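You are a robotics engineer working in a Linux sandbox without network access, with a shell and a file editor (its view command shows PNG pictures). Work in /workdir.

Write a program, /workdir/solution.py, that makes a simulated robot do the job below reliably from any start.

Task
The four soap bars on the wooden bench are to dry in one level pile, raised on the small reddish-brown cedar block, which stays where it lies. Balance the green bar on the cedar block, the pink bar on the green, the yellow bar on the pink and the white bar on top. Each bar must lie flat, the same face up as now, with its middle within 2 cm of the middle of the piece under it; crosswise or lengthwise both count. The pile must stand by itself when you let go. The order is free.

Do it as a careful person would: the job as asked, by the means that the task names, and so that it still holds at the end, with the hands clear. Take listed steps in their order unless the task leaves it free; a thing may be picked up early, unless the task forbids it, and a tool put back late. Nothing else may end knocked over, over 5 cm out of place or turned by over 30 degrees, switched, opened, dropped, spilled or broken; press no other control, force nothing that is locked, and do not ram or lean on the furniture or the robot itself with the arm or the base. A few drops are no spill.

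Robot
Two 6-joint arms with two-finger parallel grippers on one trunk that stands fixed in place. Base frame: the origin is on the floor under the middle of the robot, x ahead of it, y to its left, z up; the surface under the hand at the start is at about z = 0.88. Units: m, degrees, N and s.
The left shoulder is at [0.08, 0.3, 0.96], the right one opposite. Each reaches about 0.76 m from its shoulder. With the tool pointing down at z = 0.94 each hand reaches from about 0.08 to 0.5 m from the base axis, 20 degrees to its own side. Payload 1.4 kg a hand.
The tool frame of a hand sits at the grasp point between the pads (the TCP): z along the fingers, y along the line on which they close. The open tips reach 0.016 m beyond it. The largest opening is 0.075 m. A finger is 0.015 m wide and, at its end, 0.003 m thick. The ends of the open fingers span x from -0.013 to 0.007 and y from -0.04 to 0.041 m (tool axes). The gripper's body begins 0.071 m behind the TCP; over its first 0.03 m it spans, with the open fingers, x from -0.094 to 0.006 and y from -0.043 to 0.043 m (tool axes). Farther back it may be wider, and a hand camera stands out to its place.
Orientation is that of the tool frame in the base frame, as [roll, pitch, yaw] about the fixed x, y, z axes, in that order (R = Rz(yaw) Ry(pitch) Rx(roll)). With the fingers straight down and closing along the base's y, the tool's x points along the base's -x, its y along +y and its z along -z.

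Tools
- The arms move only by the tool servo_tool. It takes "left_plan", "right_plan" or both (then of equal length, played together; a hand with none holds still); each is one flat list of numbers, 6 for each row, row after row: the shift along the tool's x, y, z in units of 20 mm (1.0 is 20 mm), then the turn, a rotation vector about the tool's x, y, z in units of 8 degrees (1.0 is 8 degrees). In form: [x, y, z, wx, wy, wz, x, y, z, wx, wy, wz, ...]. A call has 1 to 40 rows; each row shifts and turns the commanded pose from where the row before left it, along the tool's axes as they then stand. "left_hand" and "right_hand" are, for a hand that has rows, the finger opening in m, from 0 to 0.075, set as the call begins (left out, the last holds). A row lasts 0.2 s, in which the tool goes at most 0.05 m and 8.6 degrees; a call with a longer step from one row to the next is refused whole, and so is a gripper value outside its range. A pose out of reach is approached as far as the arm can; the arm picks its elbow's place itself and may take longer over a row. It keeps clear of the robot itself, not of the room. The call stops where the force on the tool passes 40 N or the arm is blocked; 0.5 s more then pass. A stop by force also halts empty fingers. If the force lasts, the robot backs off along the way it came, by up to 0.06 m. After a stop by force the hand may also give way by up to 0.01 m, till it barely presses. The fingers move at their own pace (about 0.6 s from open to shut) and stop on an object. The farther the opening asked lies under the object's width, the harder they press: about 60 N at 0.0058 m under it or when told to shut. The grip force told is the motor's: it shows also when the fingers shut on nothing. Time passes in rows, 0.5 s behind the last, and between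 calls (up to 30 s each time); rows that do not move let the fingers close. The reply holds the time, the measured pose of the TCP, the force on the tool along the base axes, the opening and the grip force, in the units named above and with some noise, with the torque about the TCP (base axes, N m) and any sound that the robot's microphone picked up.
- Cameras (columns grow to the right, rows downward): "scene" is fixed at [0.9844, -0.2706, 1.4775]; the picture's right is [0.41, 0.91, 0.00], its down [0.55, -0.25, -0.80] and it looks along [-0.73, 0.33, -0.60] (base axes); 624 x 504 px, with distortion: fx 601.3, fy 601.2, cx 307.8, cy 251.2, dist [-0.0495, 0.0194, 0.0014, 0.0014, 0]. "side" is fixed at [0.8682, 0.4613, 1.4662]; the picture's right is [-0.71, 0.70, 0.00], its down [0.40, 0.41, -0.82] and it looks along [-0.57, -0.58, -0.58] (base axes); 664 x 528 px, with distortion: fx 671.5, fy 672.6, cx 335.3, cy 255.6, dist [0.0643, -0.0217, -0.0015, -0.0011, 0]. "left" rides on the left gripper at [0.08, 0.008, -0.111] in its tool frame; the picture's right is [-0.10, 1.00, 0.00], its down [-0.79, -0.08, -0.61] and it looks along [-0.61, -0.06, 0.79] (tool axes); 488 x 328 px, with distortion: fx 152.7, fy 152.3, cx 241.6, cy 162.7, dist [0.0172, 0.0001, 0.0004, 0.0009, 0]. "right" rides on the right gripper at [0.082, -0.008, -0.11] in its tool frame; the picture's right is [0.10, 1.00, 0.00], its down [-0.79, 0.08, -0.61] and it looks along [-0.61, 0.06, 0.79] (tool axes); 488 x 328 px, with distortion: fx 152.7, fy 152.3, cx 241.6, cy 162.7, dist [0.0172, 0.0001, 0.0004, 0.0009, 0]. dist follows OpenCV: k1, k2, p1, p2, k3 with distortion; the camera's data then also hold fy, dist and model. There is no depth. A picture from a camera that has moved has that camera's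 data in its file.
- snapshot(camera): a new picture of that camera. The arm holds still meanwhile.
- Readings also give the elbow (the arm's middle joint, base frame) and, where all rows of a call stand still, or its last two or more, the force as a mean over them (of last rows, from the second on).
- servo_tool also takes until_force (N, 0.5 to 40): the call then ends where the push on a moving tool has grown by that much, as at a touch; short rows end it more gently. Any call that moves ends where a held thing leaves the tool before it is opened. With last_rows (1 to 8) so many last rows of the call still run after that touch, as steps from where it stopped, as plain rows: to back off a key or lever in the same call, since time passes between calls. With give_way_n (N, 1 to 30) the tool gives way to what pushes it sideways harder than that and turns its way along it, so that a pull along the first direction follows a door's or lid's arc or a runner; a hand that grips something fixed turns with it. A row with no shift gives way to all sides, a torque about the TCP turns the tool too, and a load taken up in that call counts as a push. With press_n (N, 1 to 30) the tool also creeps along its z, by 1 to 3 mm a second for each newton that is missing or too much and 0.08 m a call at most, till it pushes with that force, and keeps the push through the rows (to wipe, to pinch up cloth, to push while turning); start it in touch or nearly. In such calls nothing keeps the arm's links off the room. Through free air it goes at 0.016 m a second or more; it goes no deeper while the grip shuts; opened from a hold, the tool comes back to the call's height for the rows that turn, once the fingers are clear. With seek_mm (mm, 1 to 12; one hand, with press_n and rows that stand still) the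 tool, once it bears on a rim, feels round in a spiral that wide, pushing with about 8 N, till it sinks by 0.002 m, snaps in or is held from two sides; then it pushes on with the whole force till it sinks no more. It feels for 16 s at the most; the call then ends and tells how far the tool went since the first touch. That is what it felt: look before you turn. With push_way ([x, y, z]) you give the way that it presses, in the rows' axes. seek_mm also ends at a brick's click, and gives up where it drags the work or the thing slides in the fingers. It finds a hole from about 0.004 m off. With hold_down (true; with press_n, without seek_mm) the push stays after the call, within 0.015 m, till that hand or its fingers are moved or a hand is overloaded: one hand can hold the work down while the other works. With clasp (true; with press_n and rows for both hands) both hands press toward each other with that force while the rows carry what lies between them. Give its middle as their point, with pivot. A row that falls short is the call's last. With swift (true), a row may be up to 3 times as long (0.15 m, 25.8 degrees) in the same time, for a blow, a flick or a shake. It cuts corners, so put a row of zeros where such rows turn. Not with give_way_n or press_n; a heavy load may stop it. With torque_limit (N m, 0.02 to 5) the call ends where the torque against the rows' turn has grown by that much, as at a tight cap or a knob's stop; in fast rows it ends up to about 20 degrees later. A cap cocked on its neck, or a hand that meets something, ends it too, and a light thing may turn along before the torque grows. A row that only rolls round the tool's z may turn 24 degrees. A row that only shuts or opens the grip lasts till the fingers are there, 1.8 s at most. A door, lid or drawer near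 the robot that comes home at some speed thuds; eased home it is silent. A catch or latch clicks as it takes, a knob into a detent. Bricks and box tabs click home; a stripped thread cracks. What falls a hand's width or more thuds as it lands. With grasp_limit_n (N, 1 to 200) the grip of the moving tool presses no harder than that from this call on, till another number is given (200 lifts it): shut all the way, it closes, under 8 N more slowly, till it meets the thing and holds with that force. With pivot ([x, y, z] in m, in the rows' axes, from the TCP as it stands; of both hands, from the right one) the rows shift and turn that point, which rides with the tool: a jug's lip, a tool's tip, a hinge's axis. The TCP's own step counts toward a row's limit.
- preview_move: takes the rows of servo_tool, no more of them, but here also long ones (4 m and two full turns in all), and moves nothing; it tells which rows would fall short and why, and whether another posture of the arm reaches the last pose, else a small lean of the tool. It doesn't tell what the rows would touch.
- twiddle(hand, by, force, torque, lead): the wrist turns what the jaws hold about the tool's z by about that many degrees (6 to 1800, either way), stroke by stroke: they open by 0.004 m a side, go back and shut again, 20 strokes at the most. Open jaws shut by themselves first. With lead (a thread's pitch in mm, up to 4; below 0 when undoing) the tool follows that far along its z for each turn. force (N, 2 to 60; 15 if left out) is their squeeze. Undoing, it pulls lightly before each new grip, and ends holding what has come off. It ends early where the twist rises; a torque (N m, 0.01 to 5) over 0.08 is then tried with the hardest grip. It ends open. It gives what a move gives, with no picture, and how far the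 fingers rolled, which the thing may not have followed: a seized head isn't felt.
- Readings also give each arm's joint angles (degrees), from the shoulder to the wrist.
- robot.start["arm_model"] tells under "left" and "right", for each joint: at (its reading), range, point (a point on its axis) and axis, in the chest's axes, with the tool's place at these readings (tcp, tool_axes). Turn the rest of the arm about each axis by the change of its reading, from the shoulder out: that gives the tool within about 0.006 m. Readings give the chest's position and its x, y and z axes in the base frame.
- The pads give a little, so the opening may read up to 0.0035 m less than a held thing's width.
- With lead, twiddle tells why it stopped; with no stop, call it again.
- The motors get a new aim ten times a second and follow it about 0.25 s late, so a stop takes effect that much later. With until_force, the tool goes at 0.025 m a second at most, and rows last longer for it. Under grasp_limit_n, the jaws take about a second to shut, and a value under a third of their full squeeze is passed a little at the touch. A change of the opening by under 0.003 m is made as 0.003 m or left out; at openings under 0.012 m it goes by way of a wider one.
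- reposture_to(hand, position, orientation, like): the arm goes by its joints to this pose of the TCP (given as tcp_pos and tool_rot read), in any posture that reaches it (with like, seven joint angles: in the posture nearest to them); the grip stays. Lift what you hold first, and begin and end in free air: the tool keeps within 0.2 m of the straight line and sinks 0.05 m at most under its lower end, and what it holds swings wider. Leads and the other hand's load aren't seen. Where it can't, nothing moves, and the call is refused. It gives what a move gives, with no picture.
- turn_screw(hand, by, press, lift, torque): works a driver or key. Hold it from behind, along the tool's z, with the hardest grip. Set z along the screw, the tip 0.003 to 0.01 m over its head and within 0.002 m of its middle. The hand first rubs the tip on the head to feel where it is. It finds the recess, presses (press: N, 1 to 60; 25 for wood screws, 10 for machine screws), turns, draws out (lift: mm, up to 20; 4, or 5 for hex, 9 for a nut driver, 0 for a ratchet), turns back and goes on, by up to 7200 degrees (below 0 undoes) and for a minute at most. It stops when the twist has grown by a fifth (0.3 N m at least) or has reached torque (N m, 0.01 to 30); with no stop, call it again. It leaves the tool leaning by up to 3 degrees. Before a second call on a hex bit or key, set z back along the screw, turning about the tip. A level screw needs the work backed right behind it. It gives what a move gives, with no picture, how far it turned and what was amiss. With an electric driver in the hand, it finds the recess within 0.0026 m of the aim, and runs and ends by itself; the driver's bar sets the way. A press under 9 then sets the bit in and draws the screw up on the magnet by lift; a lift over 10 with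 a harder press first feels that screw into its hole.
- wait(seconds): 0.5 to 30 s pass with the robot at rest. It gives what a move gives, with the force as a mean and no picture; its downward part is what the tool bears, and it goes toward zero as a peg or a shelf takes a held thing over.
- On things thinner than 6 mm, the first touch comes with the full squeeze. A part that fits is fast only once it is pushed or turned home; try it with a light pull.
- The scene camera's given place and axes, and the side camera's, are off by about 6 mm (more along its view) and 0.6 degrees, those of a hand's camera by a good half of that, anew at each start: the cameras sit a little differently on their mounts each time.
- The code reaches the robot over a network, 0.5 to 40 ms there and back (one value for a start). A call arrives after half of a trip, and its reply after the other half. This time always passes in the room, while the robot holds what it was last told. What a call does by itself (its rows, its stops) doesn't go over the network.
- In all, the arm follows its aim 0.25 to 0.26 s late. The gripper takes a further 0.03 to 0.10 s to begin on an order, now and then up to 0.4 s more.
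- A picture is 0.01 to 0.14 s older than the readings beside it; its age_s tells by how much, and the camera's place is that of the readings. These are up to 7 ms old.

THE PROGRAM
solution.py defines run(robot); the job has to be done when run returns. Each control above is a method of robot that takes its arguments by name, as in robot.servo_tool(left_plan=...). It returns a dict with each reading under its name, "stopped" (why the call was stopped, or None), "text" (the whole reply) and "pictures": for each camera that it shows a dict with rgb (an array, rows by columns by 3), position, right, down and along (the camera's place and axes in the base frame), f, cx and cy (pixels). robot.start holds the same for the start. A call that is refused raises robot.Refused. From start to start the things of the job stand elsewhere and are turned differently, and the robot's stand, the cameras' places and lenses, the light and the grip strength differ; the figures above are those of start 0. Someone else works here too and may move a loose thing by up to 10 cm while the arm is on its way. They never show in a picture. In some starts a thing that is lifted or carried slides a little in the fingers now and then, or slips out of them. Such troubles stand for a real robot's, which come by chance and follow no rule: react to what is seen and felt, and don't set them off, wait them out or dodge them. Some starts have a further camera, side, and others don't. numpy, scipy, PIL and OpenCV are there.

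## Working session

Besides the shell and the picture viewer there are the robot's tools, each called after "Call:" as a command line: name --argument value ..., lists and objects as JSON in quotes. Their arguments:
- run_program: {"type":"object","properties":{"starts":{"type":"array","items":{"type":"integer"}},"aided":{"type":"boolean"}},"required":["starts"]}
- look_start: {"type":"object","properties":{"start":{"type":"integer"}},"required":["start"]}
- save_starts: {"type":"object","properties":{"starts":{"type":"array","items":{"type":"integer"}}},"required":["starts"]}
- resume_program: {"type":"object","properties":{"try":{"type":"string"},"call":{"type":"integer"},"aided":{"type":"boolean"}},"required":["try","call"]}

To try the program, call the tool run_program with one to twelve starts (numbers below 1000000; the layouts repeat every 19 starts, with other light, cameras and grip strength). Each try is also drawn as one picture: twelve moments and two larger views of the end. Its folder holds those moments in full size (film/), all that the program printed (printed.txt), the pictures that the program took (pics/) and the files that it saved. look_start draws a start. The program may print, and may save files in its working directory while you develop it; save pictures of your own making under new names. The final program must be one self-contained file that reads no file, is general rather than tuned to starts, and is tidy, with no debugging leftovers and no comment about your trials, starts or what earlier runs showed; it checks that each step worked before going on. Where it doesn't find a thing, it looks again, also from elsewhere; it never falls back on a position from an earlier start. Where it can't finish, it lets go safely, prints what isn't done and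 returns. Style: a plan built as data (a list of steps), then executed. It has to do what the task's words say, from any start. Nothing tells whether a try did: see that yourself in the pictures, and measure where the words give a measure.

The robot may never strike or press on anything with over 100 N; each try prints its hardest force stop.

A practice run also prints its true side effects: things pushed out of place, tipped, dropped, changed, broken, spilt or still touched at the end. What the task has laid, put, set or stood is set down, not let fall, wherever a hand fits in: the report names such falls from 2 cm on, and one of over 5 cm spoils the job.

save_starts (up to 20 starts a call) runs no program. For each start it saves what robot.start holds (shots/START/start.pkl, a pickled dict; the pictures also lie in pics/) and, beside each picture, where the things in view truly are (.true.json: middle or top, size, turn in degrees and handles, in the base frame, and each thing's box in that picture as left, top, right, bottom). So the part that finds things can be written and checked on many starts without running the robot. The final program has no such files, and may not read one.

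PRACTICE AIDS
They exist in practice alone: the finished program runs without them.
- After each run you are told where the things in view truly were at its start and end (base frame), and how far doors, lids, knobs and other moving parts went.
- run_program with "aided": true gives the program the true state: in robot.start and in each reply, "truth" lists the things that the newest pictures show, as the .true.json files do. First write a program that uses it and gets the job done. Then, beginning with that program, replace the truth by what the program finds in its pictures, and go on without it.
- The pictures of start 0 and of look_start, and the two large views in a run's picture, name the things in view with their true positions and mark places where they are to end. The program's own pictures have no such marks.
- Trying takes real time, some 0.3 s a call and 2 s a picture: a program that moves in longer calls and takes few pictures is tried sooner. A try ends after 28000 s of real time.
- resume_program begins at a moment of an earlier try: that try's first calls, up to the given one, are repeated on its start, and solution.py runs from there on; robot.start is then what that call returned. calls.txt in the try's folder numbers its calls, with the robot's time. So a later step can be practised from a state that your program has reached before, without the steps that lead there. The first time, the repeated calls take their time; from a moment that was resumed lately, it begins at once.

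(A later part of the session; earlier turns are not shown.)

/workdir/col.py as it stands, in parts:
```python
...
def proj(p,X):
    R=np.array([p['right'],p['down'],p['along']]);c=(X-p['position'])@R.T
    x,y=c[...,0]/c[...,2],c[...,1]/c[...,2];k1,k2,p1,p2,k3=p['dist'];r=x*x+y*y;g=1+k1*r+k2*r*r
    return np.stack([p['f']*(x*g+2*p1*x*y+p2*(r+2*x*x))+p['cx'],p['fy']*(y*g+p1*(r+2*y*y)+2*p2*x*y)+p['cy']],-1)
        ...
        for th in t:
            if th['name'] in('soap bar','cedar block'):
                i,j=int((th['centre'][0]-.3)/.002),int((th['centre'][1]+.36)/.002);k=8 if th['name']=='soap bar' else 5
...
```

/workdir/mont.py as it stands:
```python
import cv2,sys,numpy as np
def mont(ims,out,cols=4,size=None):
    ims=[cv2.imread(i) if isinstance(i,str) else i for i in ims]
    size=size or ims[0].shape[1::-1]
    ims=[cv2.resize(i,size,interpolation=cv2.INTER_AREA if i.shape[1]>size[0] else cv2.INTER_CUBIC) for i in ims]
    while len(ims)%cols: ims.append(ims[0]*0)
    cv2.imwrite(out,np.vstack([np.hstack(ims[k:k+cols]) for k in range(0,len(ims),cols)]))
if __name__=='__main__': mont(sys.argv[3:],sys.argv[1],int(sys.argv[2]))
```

View /workdir/m.png

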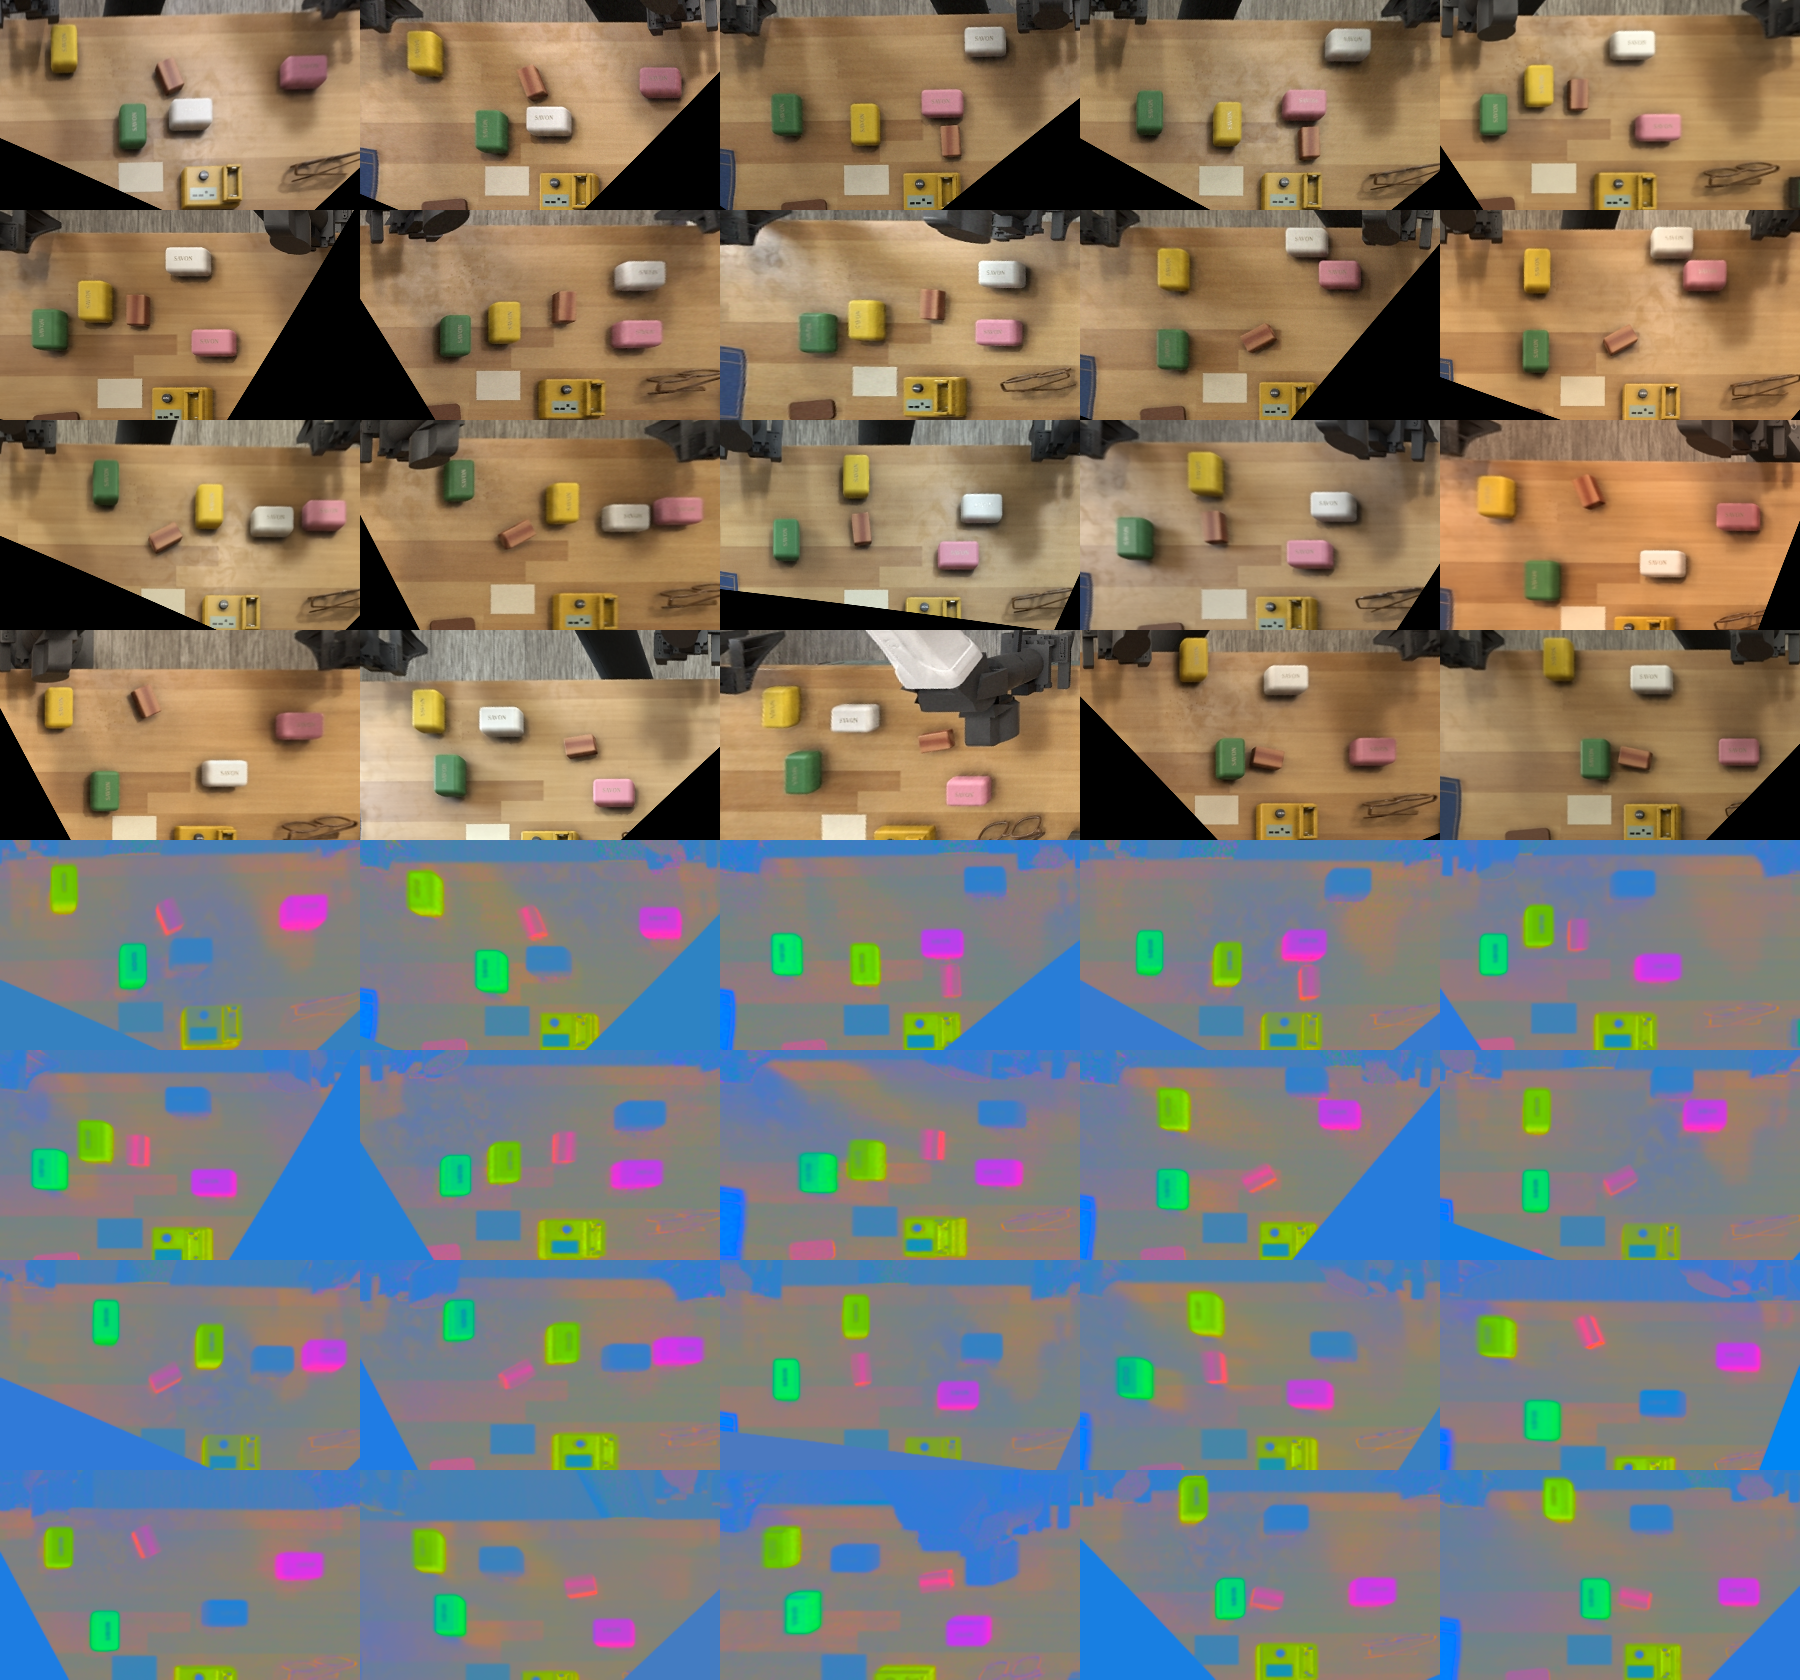

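```bash
cd /workdir; cat > vis.py <<'E'
import numpy as np, cv2
from scipy.spatial.transform import Rotation as Rot
BENCH=0.88
BAR=(np.array([.040,.026,.013]),.008)
BLOCK=(np.array([.030,.018,.008]),.002)
def shape(n): return BLOCK if n=='cedar' else BAR
def spin(v): return Rot.from_rotvec(v).as_matrix()
def yawed(a): return spin([0,0,a])
def sig(x): return .5+.5*np.tanh(x/2)
class View:
    def __init__(s,pic):
        s.pic=pic;s.rgb=np.asarray(pic['rgb']);s.pos=np.array(pic['position'],float)
        s.axes=Rot.from_matrix(np.array([pic['right'],pic['down'],pic['along']]).T).as_matrix()
        s.h,s.w=s.rgb.shape[:2]
        im=cv2.GaussianBlur(s.rgb.astype(np.float32),(0,0),.7)
        s.im=im
        L=np.log(im+6)
        u,v=L[...,0]-L[...,1],L[...,2]-L[...,1];l=L.mean(2)
        X,Y=np.meshgrid(np.arange(.38,.68,.01),np.arange(-.4,.4,.01))
        px,ok=s.project(np.stack([X,Y,X*0+BENCH],-1).reshape(-1,3))
        j,i=px[ok].astype(int).T
        w=(u[i,j]-v[i,j]>.25)&(l[i,j]>4)
        i,j=i[w],j[w]
        u=u-np.median(u[i,j])+.22;v=v-np.median(v[i,j])+.37;l=l-np.median(l[i,j])
        a,b=.86*u+.51*v,.51*u-.86*v
        s.feat=np.dstack([a,b,l])
        lit=sig((l+1.5)/.1)
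        pink=sig((a-.45*b-.12)/.03)
        s.score={'green':sig((-a-.22)/.05)*sig(-u/.03)*lit,
          'yellow':sig((-a-.15)/.04)*sig((u-.02)/.03)*sig((b-.6)/.06)*lit,
          'pink':sig((a-.16)/.03)*pink*lit,
          'cedar':sig((a-.11)/.02)*(1-sig((a-.45*b-.2)/.03))*lit,
          'white':sig((.26-b)/.03)*sig((.12-abs(a))/.02)*sig((l+.5)/.08)}
    def project(s,X):
        p=s.pic;c=(X-s.pos)@s.axes;z=np.maximum(c[...,2],1e-3)
        x,y=c[...,0]/z,c[...,1]/z
        k1,k2,p1,p2,k3=p.get('dist',np.zeros(5));r=np.minimum(x*x+y*y,5);g=1+r*(k1+r*(k2+r*k3))
        u=p['f']*(x*g+2*p1*x*y+p2*(r+2*x*x))+p['cx'];v=p.get('fy',p['f'])*(y*g+p1*(r+2*y*y)+2*p2*x*y)+p['cy']
        return np.stack([u,v],-1),(c[...,2]>.01)&(u>1)&(v>1)&(u<s.w-2)&(v<s.h-2)
    def sample(s,im,X):
        px,ok=s.project(X);px=px.astype(np.float32)
        return cv2.remap(im,px[...,0],px[...,1],cv2.INTER_LINEAR,borderMode=cv2.BORDER_REPLICATE),ok
def outline(eye,c,R,shp,count=64):
    half,r=shp;core=half-r
    d=c-eye;D=np.linalg.norm(d);d=d/D
    e=np.cross(d,[.31,.57,.76]);e/=np.linalg.norm(e)
    ph=np.linspace(0,2*np.pi,145)[:,None]
    ring=np.cos(ph)*e+np.sin(ph)*np.cross(d,e);n=ring
    for _ in range(6):
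        sn=np.minimum((np.abs(n@R)@core+r)/D,.95)[:,None]
        n=np.sqrt(1-sn*sn)*ring-sn*d
    X=c+(np.sign(n@R)*core)@R.T+r*n
    ray=X-eye;ray/=np.linalg.norm(ray,axis=1,keepdims=True)
    arc=np.r_[0,np.cumsum(np.linalg.norm(np.diff(ray,axis=0),axis=1))]
    at=(np.arange(count)+.5)/count*arc[-1]
    both=np.stack([np.interp(at,arc,k) for k in np.c_[X,n].T],1)
    return both[:,:3],both[:,3:]/np.linalg.norm(both[:,3:],axis=1,keepdims=True)
def edges(view,name,c,R,reach):
    X,n=outline(view.pos,c,R,shape(name))
    p0,_=view.project(X);p1,_=view.project(X+n*1e-4)
    t=np.roll(p0,-1,0)-np.roll(p0,1,0);t/=np.linalg.norm(t,axis=1,keepdims=True)+1e-9
    d=p1-p0;mpp=1e-4/np.maximum(np.abs(d[:,0]*t[:,1]-d[:,1]*t[:,0]),1e-4)
    k=np.arange(-reach-3,reach+3.01,.5)
    P=X[:,None]+n[:,None]*(mpp[:,None]*k)[...,None]
    S,ok=view.sample(view.score[name],P)
    rows=np.arange(len(X))
    if reach>3:
        cum=np.cumsum(S,1)
        step=2*cum[:,6:-6]-cum[:,:-12]-cum[:,12:]
        step=step/6*np.exp(-.3*(k[6:-6]/reach)**2)
        i=step.argmax(1);off=k[6:-6][i]+.25;good=(step[rows,i]>.25)&ok[rows,i]&ok[rows,i+12]
    else:
        C,_=view.sample(view.im,P)
        F,_=view.sample(view.feat,P)
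        G=np.linalg.norm((F[:,7:-5]-F[:,5:-7])*[1,.7,.25],axis=2)
        inner=np.maximum(S[:,2:-10],S[:,:-12]);outer=S[:,10:-2]
        G2=G*(.15+inner)*(1.2-outer)
        i=np.clip(G2.argmax(1),1,G.shape[1]-2)
        # alpha crossing
        I,O=C[rows,i+2],C[rows,i+10]
        al=np.einsum('nkc,nc->nk',C-O[:,None],I-O)/(np.sum((I-O)**2,1)[:,None]+1e-6)
        idx=i[:,None]+np.arange(2,11)
        A=np.clip(al[rows[:,None],idx],0,1)
        off1=k[i+2]+.5*(A.sum(1)-.5)
        Gw=G[rows[:,None],np.clip(i[:,None]+np.arange(-2,3),0,G.shape[1]-1)]**2
        off2=k[i+6]+(Gw@np.arange(-1,1.1,.5))/(Gw.sum(1)+1e-9)
        off=off1 if MODE[0] else off2
        good=(G[rows,i]>.03)&(inner[rows,i]>.3)&ok[rows,i]&ok[rows,i+12]
    return X,n,off,mpp,good
MODE=[0]
def draw(view,objs,k=2,img=None):
    im=cv2.resize(view.rgb[...,::-1],None,fx=k,fy=k,interpolation=cv2.INTER_CUBIC) if img is None else img
    for name,(c,R) in objs.items():
        X,n=outline(view.pos,c,R,shape(name));px,ok=view.project(X)
        for p in px[ok]: cv2.circle(im,tuple(int(x) for x in (p+.5)*k*4-2),2,(255,0,0),-1,cv2.LINE_AA,2)
    return im
E
cat > cal.py <<'E'
import vis,json,glob,sys,re
from vis import *
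from mont import mont
np.set_printoptions(precision=1,suppress=True,linewidth=200)
def load(f):
    p=json.load(open(f[:-4]+'.json'));p['rgb']=cv2.imread(f)[...,::-1].copy();return p
def truth(s):
    t=json.load(open(f'shots/{s%19}/pics/000_scene.true.json'))['things']
    t=[o for o in t if o['name'] in('soap bar','cedar block')]
    return {n:(np.array(o['centre']),yawed(np.radians(o['yaw']))) for n,o in zip(['green','cedar','pink','yellow','white'],t)}
def fitcam(v,objs,pivot,sp,sr):
    tot=np.zeros(6);pivot=pivot.copy();A0=v.axes.copy();P0=pivot.copy()
    for reach in(16,16,10,6,4,2,2,2,2):
        J=[];r=[];nm=[]
        for name,(c,R) in objs.items():
            if not v.project(c)[1]: continue
            X,n,off,mpp,g=edges(v,name,c,R,reach)
            J.append((-np.c_[n,np.cross(X-pivot,n)]/mpp[:,None])[g]);r.append(off[g]);nm+=[name]*g.sum()
        J=np.vstack(J);r=np.concatenate(r);x=np.zeros(6);W=np.diag(1/np.array([sp]*3+[sr]*3)**2)
        for it in range(6):
            sc=max(.6,reach/4*(2 if it<2 else 1))
            w=1/(1+((r-J@x)/sc)**2)**2/sc**2/4
            H=J.T@(J*w[:,None])+W
            x=np.linalg.solve(H,J.T@(w*r)-W@tot)
        tot+=x;Q=spin(x[3:]);v.pos=pivot+Q@(v.pos-pivot)+x[:3];v.axes=Q@v.axes;pivot+=x[:3]
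    e=r-J@x;nm=np.array(nm)
    return pivot-P0,Rot.from_matrix(v.axes@A0.T).as_rotvec(),np.sqrt(np.diag(np.linalg.inv(H))),{str(n):(int((abs(e[nm==n])<1).sum()),round(float(np.median(e[nm==n])),2)) for n in dict.fromkeys(nm)}
CAM={'left':[.08,.008,-.111],'right':[.082,-.008,-.11]}
def toolpose(v,h):
    A=np.array([[-.1,1,0],[-.79,-.08,-.61],[-.61,-.06,.79]] if h=='left' else [[.1,1,0],[-.79,.08,-.61],[-.61,.06,.79]]).T
    R=v.axes@Rot.from_matrix(A).as_matrix().T
    return v.pos-R@CAM[h],R
if __name__=='__main__':
  vis.MODE[0]=int(sys.argv[1]);ims=[]
  for s in(0,19,38):
    for f in sorted(glob.glob(f'runs/003_start{s}/pics/*.png')):
        h=f.split('_')[-1][:-4]
        if h not in CAM or '/000_' in f: continue
        v=View(load(f));p,R=toolpose(v,h)
        dp,dr,sd,st=fitcam(v,truth(s),p,.01,.1)
        print(s,f[-13:-4],dp*1e3,np.degrees(dr),'tool',R.T@dp*1e3,np.degrees(R.T@dr),'sd',sd[:3]*1e3,np.degrees(sd[3:]),' '.join(f'{k[0]}{a}/{b}' for k,(a,b) in st.items()))
        if s==0: ims.append(draw(v,truth(s))[:450,150:826])
  mont(ims[:9],'m.png',3)
E
python3 cal.py 0
```

```text
0 005_right [-0.1  0.6  0.3] [ 0.1 -0.2  0.5] tool [ 0.1  0.6 -0.3] [-0.1 -0.2 -0.5] sd [9.7 9.2 9.4] [4.7 3.1 2.9] g10/0.02
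0 007_right [-2.2 -2.9  0. ] [ 0.5 -0.7  0.3] tool [ 2.3 -2.9 -0.1] [-0.5 -0.7 -0.3] sd [3.7 5.6 8.7] [3.  2.1 1.5] g40/0.01
0 009_right [-8.5 -3.9  2.9] [0.1 0.6 0.1] tool [ 8.8 -0.9 -4.3] [-0.3  0.5 -0. ] sd [2.3 1.4 3.7] [0.5 1.  0.4] g61/-0.11 p57/-0.2
0 012_right [-9.1 -2.2  1.9] [-1.   0.8  1.5] tool [ 7.4 -2.1 -5.6] [ 0.2  0.8 -1.7] sd [1.9 4.  3.6] [2.4 1.5 1.1] g61/-0.0
0 014_right [-7.2 -3.1  3.1] [-1.   1.6  1.7] tool [ 4.6 -3.  -6.3] [ 0.   1.7 -1.9] sd [1.1 2.4 1.3] [1.9 1.2 0.7] g62/0.0
0 016_right [-8.7 -6.   2.9] [-1.2  2.   1.5] tool [ 6.3 -6.  -6.7] [ 0.3  2.  -1.8] sd [1.8 2.  2.6] [1.9 1.3 1. ] g51/-0.05
0 019_right [-4.4 -9.3 -0.8] [-1.2  0.9  1.3] tool [ 7.7 -5.2 -4.5] [-0.3  1.4 -1.3] sd [1.  0.7 1. ] [0.3 0.8 0.2] g61/0.0 p58/-0.11
0 021_right [-4.2 -7.9 -5.6] [-1.6  0.7  0.8] tool [ 9.6 -4.  -1.5] [ 0.1  1.5 -1.2] sd [1.4 0.8 1.4] [0.3 0.8 0.4] g47/-0.19 p51/-0.43
0 025_right [-11.3  -7.   -2.9] [-1.5  1.   1.1] tool [11.4  0.6 -7.4] [-0.3  1.7 -1.2] sd [1.8 1.  2.4] [0.3 0.8 0.4] g57/-0.18 p54/-0.1
0 027_right [-5.5 -4.5  7.3] [-0.7  2.2  0.1] tool [ 4.5  5.4 -7.3] [-2.2  0.8 -0.1] sd [1.4 1.1 3.9] [0.5 1.  0.3] g63/-0.02 p33/0.0
0 /031_left [ 1.7  1.1 -3.4] [ 5.3 -0.   2.5] tool [-1.1 -1.6  3.4] [-0.  -5.4 -2.4] sd [3.6 3.3 1.1] [2.6 3.  0.8] p61/0.01
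19 005_right [-0.8  0.3 -1. ] [-0.3  1.9 -0.1] tool [0.8 0.2 0.9] [0.3 1.9 0.2] sd [9.7 8.  9.3] [3.8 2.5 1.8] g20/0.03
19 007_right [-2.5 -4.5 -0.3] [0.1 2.2 0.3] tool [ 2.5 -4.5  0.2] [-0.1  2.2 -0.3] sd [2.9 5.1 7. ] [2.6 1.8 1.4] g51/0.0
19 009_right [-2.5 -5.1 -7.6] [0.4 1.7 0.4] tool [ 5.2 -4.   6.8] [-1.   1.5 -0.2] sd [2.  1.1 3.4] [0.5 1.  0.4] g62/-0.04 p62/-0.15
19 012_right [-1.3 -5.2 -5.9] [-0.6  2.4  2.1] tool [ 3.8 -5.2  4.8] [-0.3  2.4 -2.1] sd [1.6 3.6 3.2] [2.2 1.4 1. ] g62/0.05
19 014_right [ 1.1 -5.8 -7.9] [-0.3  1.8  2.1] tool [ 3.  -5.9  7.3] [-0.7  1.8 -1.9] sd [0.9 2.1 1. ] [1.8 1.1 0.7] g61/0.04
19 016_right [ 0.2 -9.1 -7. ] [-0.5  3.   1.9] tool [ 3.3 -9.1  6.2] [-0.5  3.  -1.9] sd [1.5 1.5 2.1] [1.8 1.  0.9] g58/0.05
19 019_right [  3.8  -6.9 -10.2] [-1.   1.5  1.6] tool [ 6.6 -7.9  7.9] [-1.   1.8 -1.3] sd [0.9 0.7 0.9] [0.3 0.7 0.2] g61/-0.13 p61/-0.24
19 021_right [  3.2  -5.3 -11.4] [-1.5  2.   1.5] tool [ 8.3 -6.2  7.8] [-1.   2.5 -1.1] sd [1.1 0.5 1.1] [0.2 0.6 0.3] g58/0.03 p50/-0.41
19 025_right [ -0.8  -2.3 -10.9] [-1.6  1.7  1.6] tool [ 9.1 -1.5  6.3] [-0.9  2.3 -1.3] sd [1.5 0.8 1.9] [0.3 0.7 0.3] g61/-0.03 p55/-0.38
19 027_right [-2.8 -8.  -2.4] [2.7 3.8 0.4] tool [8.1 2.8 2.3] [-3.8 -2.7 -0.4] sd [1.3 1.2 3.5] [0.4 1.  0.4] g62/0.04 p20/-0.56
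19 /031_left [ 0.2 -0.8 -3. ] [3.5 1.  2.9] tool [ 0.8 -0.2  3. ] [-1.  -3.5 -2.9] sd [4.2 3.6 1.3] [2.7 3.2 0.7] p63/0.02
38 005_right [-0.7  0.3 -0.8] [-0.5  2.  -1. ] tool [0.8 0.3 0.8] [0.5 2.  1. ] sd [9.7 8.4 9.3] [4.  2.7 2.2] g17/0.01
38 007_right [-6.2 -6.5 -2.2] [-0.   1.2 -0.3] tool [ 6.2 -6.6  2.1] [0.  1.2 0.4] sd [3.2 5.  7.7] [2.7 1.9 1.4] g49/0.0
38 009_right [-7.  -6.8 -6.2] [ 0.1  1.3 -0.5] tool [ 9.8 -4.1  4.6] [-0.4  1.2  0.5] sd [2.2 1.4 3.8] [0.5 1.1 0.4] g61/-0.18 p59/-0.39
38 012_right [-5.9 -5.9 -3.9] [-1.   2.3  1.1] tool [ 7.  -5.9  1. ] [ 0.5  2.3 -1.4] sd [1.6 3.7 3.4] [2.2 1.5 1. ] g62/0.03
38 014_right [-2.1 -7.5 -6.4] [-0.5  2.1  1.6] tool [ 5.  -7.6  4.3] [-0.4  2.2 -1.6] sd [0.9 2.  1.1] [1.8 1.1 0.7] g64/0.06
38 016_right [ -3.2 -10.6  -7.5] [-0.3  2.3  1.2] tool [  6.5 -10.5   5. ] [-0.3  2.3 -1.2] sd [1.6 1.4 2.1] [1.7 1.1 0.9] g56/0.03
38 019_right [ 1.3 -9.6 -9.8] [-0.9  1.2  1. ] tool [ 9.2 -8.7  5.4] [-0.5  1.5 -0.9] sd [0.9 0.7 0.9] [0.3 0.8 0.2] g60/-0.04 p56/-0.38
38 021_right [ 7.9 -8.5 -3.2] [-3.   0.5  2.5] tool [  1.1 -11.5   3.5] [-0.2  2.1 -3.4] sd [4.5 1.5 2.6] [0.5 1.7 0.8] g13/0.12 p43/-0.42
38 025_right [-5.4 -4.9 -9.5] [-1.8  2.   0.5] tool [11.8 -1.   1.6] [-0.1  2.7 -0.6] sd [1.8 1.  2.4] [0.3 0.8 0.4] g58/-0.05 p41/-0.38
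38 027_right [ -4.  -10.6  -0.7] [ 2.3  3.4 -0.4] tool [10.7  3.9  0.5] [-3.4 -2.3  0.5] sd [1.4 1.2 3.8] [0.4 1.  0.4] g60/-0.01 p18/-0.38
38 /031_left [ 0.2  4.8 -4.9] [2.7 0.  2.8] tool [-4.8 -0.2  4.9] [-0.  -2.7 -2.8] sd [5.3 4.6 2.4] [3.6 4.3 0.9] p37/0.03
```

View /workdir/m.png

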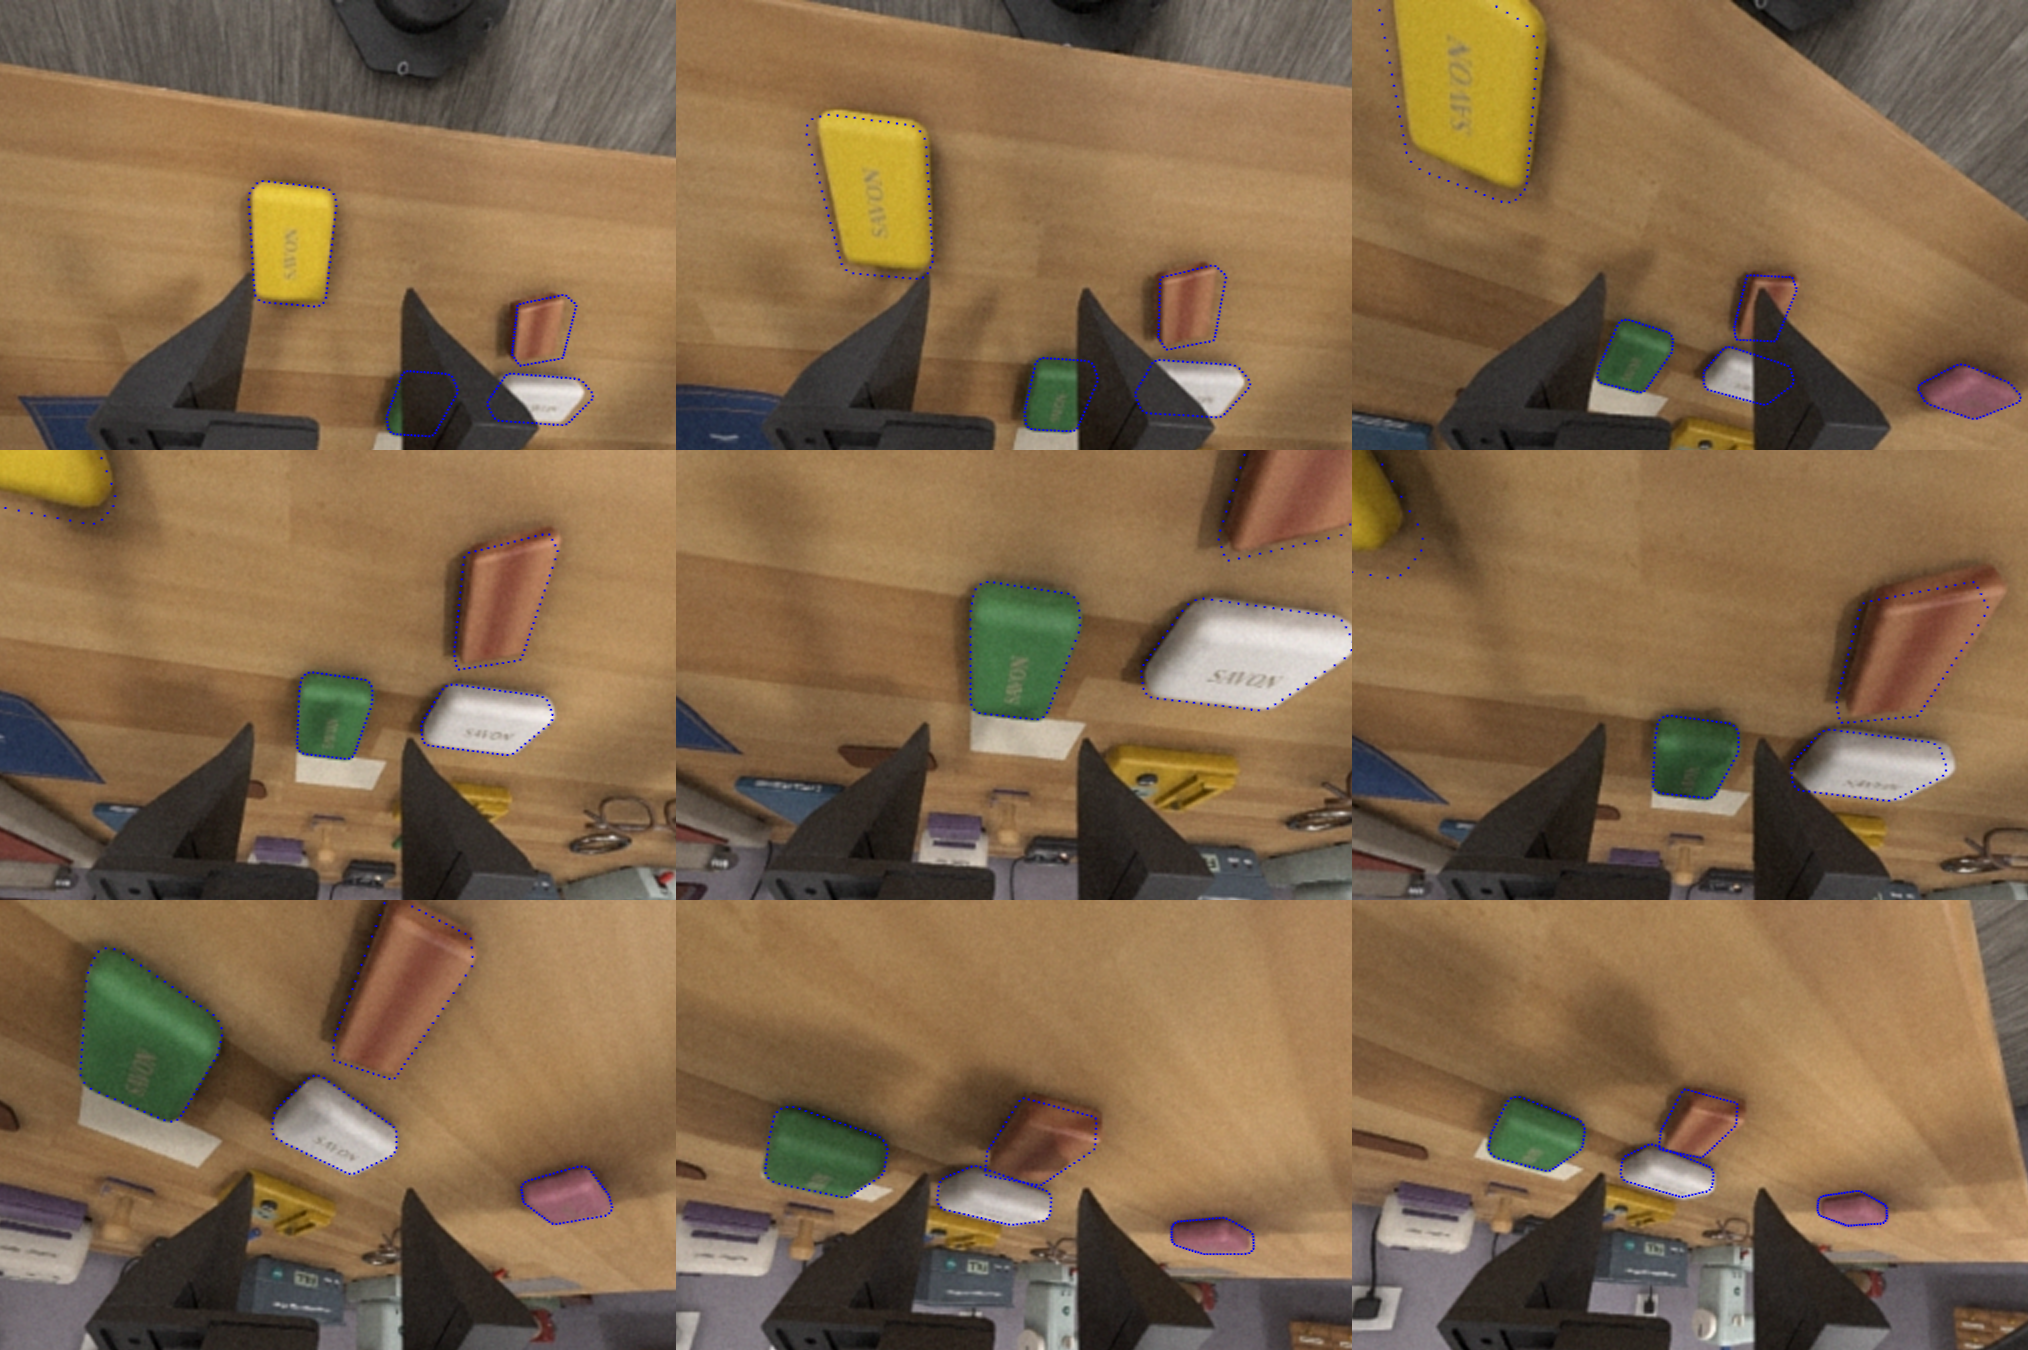

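```bash
cd /workdir; sed -i 's/v=v-np.median(v\[i,j\])+.37/v=v-np.median(v[i,j])-.37/' vis.py; sed -i "s/'tool',R.T@dp\*1e3,np.degrees(R.T@dr),'sd',sd\[:3\]\*1e3,np.degrees(sd\[3:\])/'tool',R.T@dp*1e3,np.degrees(R.T@dr)/" cal.py; python3 cal.py 0 | head -22; python3 cal.py 1 | head -11
```

```text
0 005_right [ 4.5 -0.6  5.2] [1.6 2.8 0.9] tool [-4.5 -0.6 -5.2] [-1.6  2.8 -0.8] g14/-0.51 c42/-0.57 p38/-0.06 y53/0.03 w42/-0.11
0 007_right [ 2.8 -2.7  6.6] [0.7 2.  1. ] tool [-2.9 -2.7 -6.6] [-0.7  2.  -1. ] g38/-0.52 c36/-0.5 y56/0.06 w35/-0.03
0 009_right [ 1.9 -4.5  6.3] [0.  3.9 1.1] tool [-1.3 -4.8 -6.1] [-1.5  3.6 -0.8] g46/-0.65 c38/-0.47 p63/-0.15 y39/-0.03 w35/0.08
0 012_right [-3.8 -1.8  2.7] [-1.3  2.4  1.6] tool [ 2.3 -1.7 -4.1] [ 0.5  2.4 -2. ] g50/-0.37 c49/-0.34 w64/0.01
0 014_right [-6.2 -2.9  1.6] [-1.1  1.3  1.3] tool [ 4.5 -2.8 -4.6] [ 0.3  1.3 -1.6] g62/-0.04 w59/-0.04
0 016_right [-1.3 -5.8  2.7] [-1.7  3.6  1.7] tool [-0.2 -5.9 -2.9] [ 0.6  3.6 -2.3] g42/-0.48 c50/-0.42 w55/-0.06
0 019_right [-1.3 -9.5 -1.1] [-1.2  2.3  1.5] tool [ 5.9 -7.1 -2.9] [-1.1  2.6 -1.1] g48/-0.4 c42/-0.37 p62/-0.12 w64/0.06
0 021_right [-1.1 -9.5 -3. ] [-1.7  3.4  1.9] tool [ 6.6 -7.1 -2.3] [-1.7  3.7 -1. ] g34/-0.94 c52/-0.44 p46/-0.5 w61/-0.04
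0 025_right [-3.  -6.1 -2.7] [-1.9  2.9  1.4] tool [ 6.1 -3.3 -2.3] [-1.   3.4 -1. ] g38/-0.56 c47/-0.29 p55/-0.48 w49/-0.02
0 027_right [-4.  -1.8  5. ] [-1.2  2.  -0.3] tool [ 1.8  4.  -5. ] [-2.   1.2  0.3] g64/-0.06 c23/-0.1 w35/0.01
0 /031_left [ 2.3  3.8 -3.9] [4.9 0.5 2.4] tool [-3.8 -2.3  3.9] [-0.5 -4.9 -2.4] p62/0.01
19 005_right [ 5.  -3.2 -5.2] [1.8 3.  0.8] tool [-4.9 -3.2  5.2] [-1.8  3.  -0.8] g21/-0.55 c56/-0.55 p33/-0.07 y52/0.23 w36/-0.19
19 007_right [ 4.5 -5.6 -5.7] [1.2 2.4 1.1] tool [-4.5 -5.6  5.7] [-1.3  2.4 -1. ] g49/-0.45 c56/-0.55 y55/0.04 w31/-0.05
19 009_right [ 4.7 -6.3 -7.1] [0.5 3.5 1.3] tool [-1.1 -7.6  7.3] [-1.8  3.1 -1. ] g55/-0.54 c47/-0.46 p64/-0.12 y36/0.14 w39/0.08
19 012_right [ 3.  -4.8 -7.8] [-0.7  2.9  2. ] tool [ 0.6 -4.9  8.3] [-0.3  2.9 -2. ] g53/-0.38 c58/-0.26 w64/-0.05
19 014_right [ 1.5 -5.8 -9.1] [-0.3  1.2  1.8] tool [ 3.3 -5.9  8.5] [-0.7  1.2 -1.7] g62/-0.04 w60/-0.12
19 016_right [ 6.4 -9.  -7.9] [-1.   3.9  2.3] tool [-1.7 -9.1 10. ] [-0.3  3.9 -2.5] g44/-0.48 c63/-0.26 w58/-0.15
19 019_right [  5.8  -7.1 -10.7] [-1.   2.3  1.8] tool [ 5.6 -9.2  9.1] [-1.4  2.5 -1.1] g57/-0.26 c38/-0.47 p62/-0.3 w64/-0.01
19 021_right [  7.4  -6.6 -11.6] [-1.5  3.3  2.3] tool [ 6.5 -9.7  9.9] [-2.1  3.6 -1.1] g32/-0.96 c60/-0.45 p52/-0.49 w56/-0.07
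19 025_right [  5.9  -3.5 -10.7] [-1.5  3.3  2.5] tool [ 5.6 -6.3  9.5] [-2.2  3.5 -1.3] g37/-0.55 c59/-0.33 p61/-0.45 w63/-0.03
19 027_right [-2.1 -1.  -7.7] [-1.   2.9 -0.1] tool [1.1 2.1 7.7] [-2.9  1.   0.1] g64/-0.06 c32/-0.4 w37/-0.06
19 /031_left [ 0.3 -0.5 -3. ] [3.3 1.1 3. ] tool [ 0.6 -0.3  3. ] [-1.1 -3.3 -3. ] p62/0.03
0 005_right [ 3.  -0.5  9.3] [1.2 3.  0.8] tool [-3.1 -0.5 -9.3] [-1.2  3.  -0.7] g20/-0.34 c54/-0.14 p24/-0.54 y60/0.03 w36/-0.53
0 007_right [ 3.4 -1.   9.4] [0.3 3.1 1. ] tool [-3.5 -0.9 -9.4] [-0.3  3.1 -0.9] g37/-0.7 c46/-0.32 y61/-0.01 w35/-0.1
0 009_right [ 1.9 -4.   6.8] [-0.1  3.8  1.1] tool [-1.5 -4.4 -6.6] [-1.3  3.6 -0.9] g58/-0.43 c26/-0.76 p47/-0.36 y41/-0.23 w29/-0.57
0 012_right [-4.3 -2.5  2.2] [-0.8  2.4  1.5] tool [ 3.  -2.4 -3.8] [ 0.   2.4 -1.7] g64/-0.19 c37/-0.37 w59/-0.38
0 014_right [-5.3 -3.3  1.6] [-0.8  2.1  1.5] tool [ 3.7 -3.3 -4.2] [-0.1  2.2 -1.7] g64/-0.04 w55/-0.45
0 016_right [-1.  -6.6  1.8] [-1.   3.8  1.9] tool [ 0.  -6.6 -2. ] [-0.1  3.8 -2.2] g56/-0.6 c52/-0.34 w49/-0.32
0 019_right [-2.  -9.3 -0.6] [-1.3  2.1  1.6] tool [ 6.  -6.5 -3.5] [-1.   2.5 -1.3] g62/-0.23 c34/-0.74 p44/-0.32 w61/-0.32
0 021_right [-1.1 -9.2 -3. ] [-1.7  2.7  1.9] tool [ 6.6 -7.  -2.1] [-1.4  3.2 -1.3] g58/-0.53 c43/-0.36 p62/-0.1 w43/-0.38
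0 025_right [-2.6 -7.3 -1.2] [-2.   3.   1.9] tool [ 5.3 -4.5 -3.7] [-1.4  3.6 -1.3] g63/-0.55 c42/-0.12 p58/-0.1 w45/-0.45
0 027_right [-3.3 -0.6  3.8] [-1.2  2.  -0.6] tool [ 0.6  3.3 -3.8] [-2.   1.2  0.7] g64/-0.15 c26/-0.29 w32/-0.19
0 /031_left [ 2.6  3.8 -0.8] [4.  0.9 2.8] tool [-3.8 -2.5  0.8] [-0.9 -4.  -2.8] p64/0.01
```

```bash
cd /workdir; cat > c2.py <<'E'
from cal import *
ims=[]
for s,f,name in[(0,'019','green'),(0,'016','cedar'),(0,'014','white'),(0,'021','green'),(19,'021','cedar'),(19,'009','yellow')]:
    v=View(load(f'runs/003_start{s}/pics/{f}_right.png'));p,R=toolpose(v,'right');T=truth(s)
    fitcam(v,T,p,.01,.1)
    k=7;im=draw(v,{name:T[name]},k)
    X,n,off,mpp,g=edges(v,name,*T[name],2)
    for q in v.project(X+n*(off*mpp)[:,None])[0][g]: cv2.circle(im,tuple(int(x) for x in (q+.5)*k*4-2),5,(0,0,255),-1,cv2.LINE_AA,2)
    c=(v.project(X)[0].mean(0)*k).astype(int)+400;im=cv2.copyMakeBorder(im,400,400,400,400,0)
    ims.append(im[c[1]-330:c[1]+330,c[0]-330:c[0]+330])
mont(ims,'m.png',3)
E
python3 c2.py
```

```text
(no output)
```

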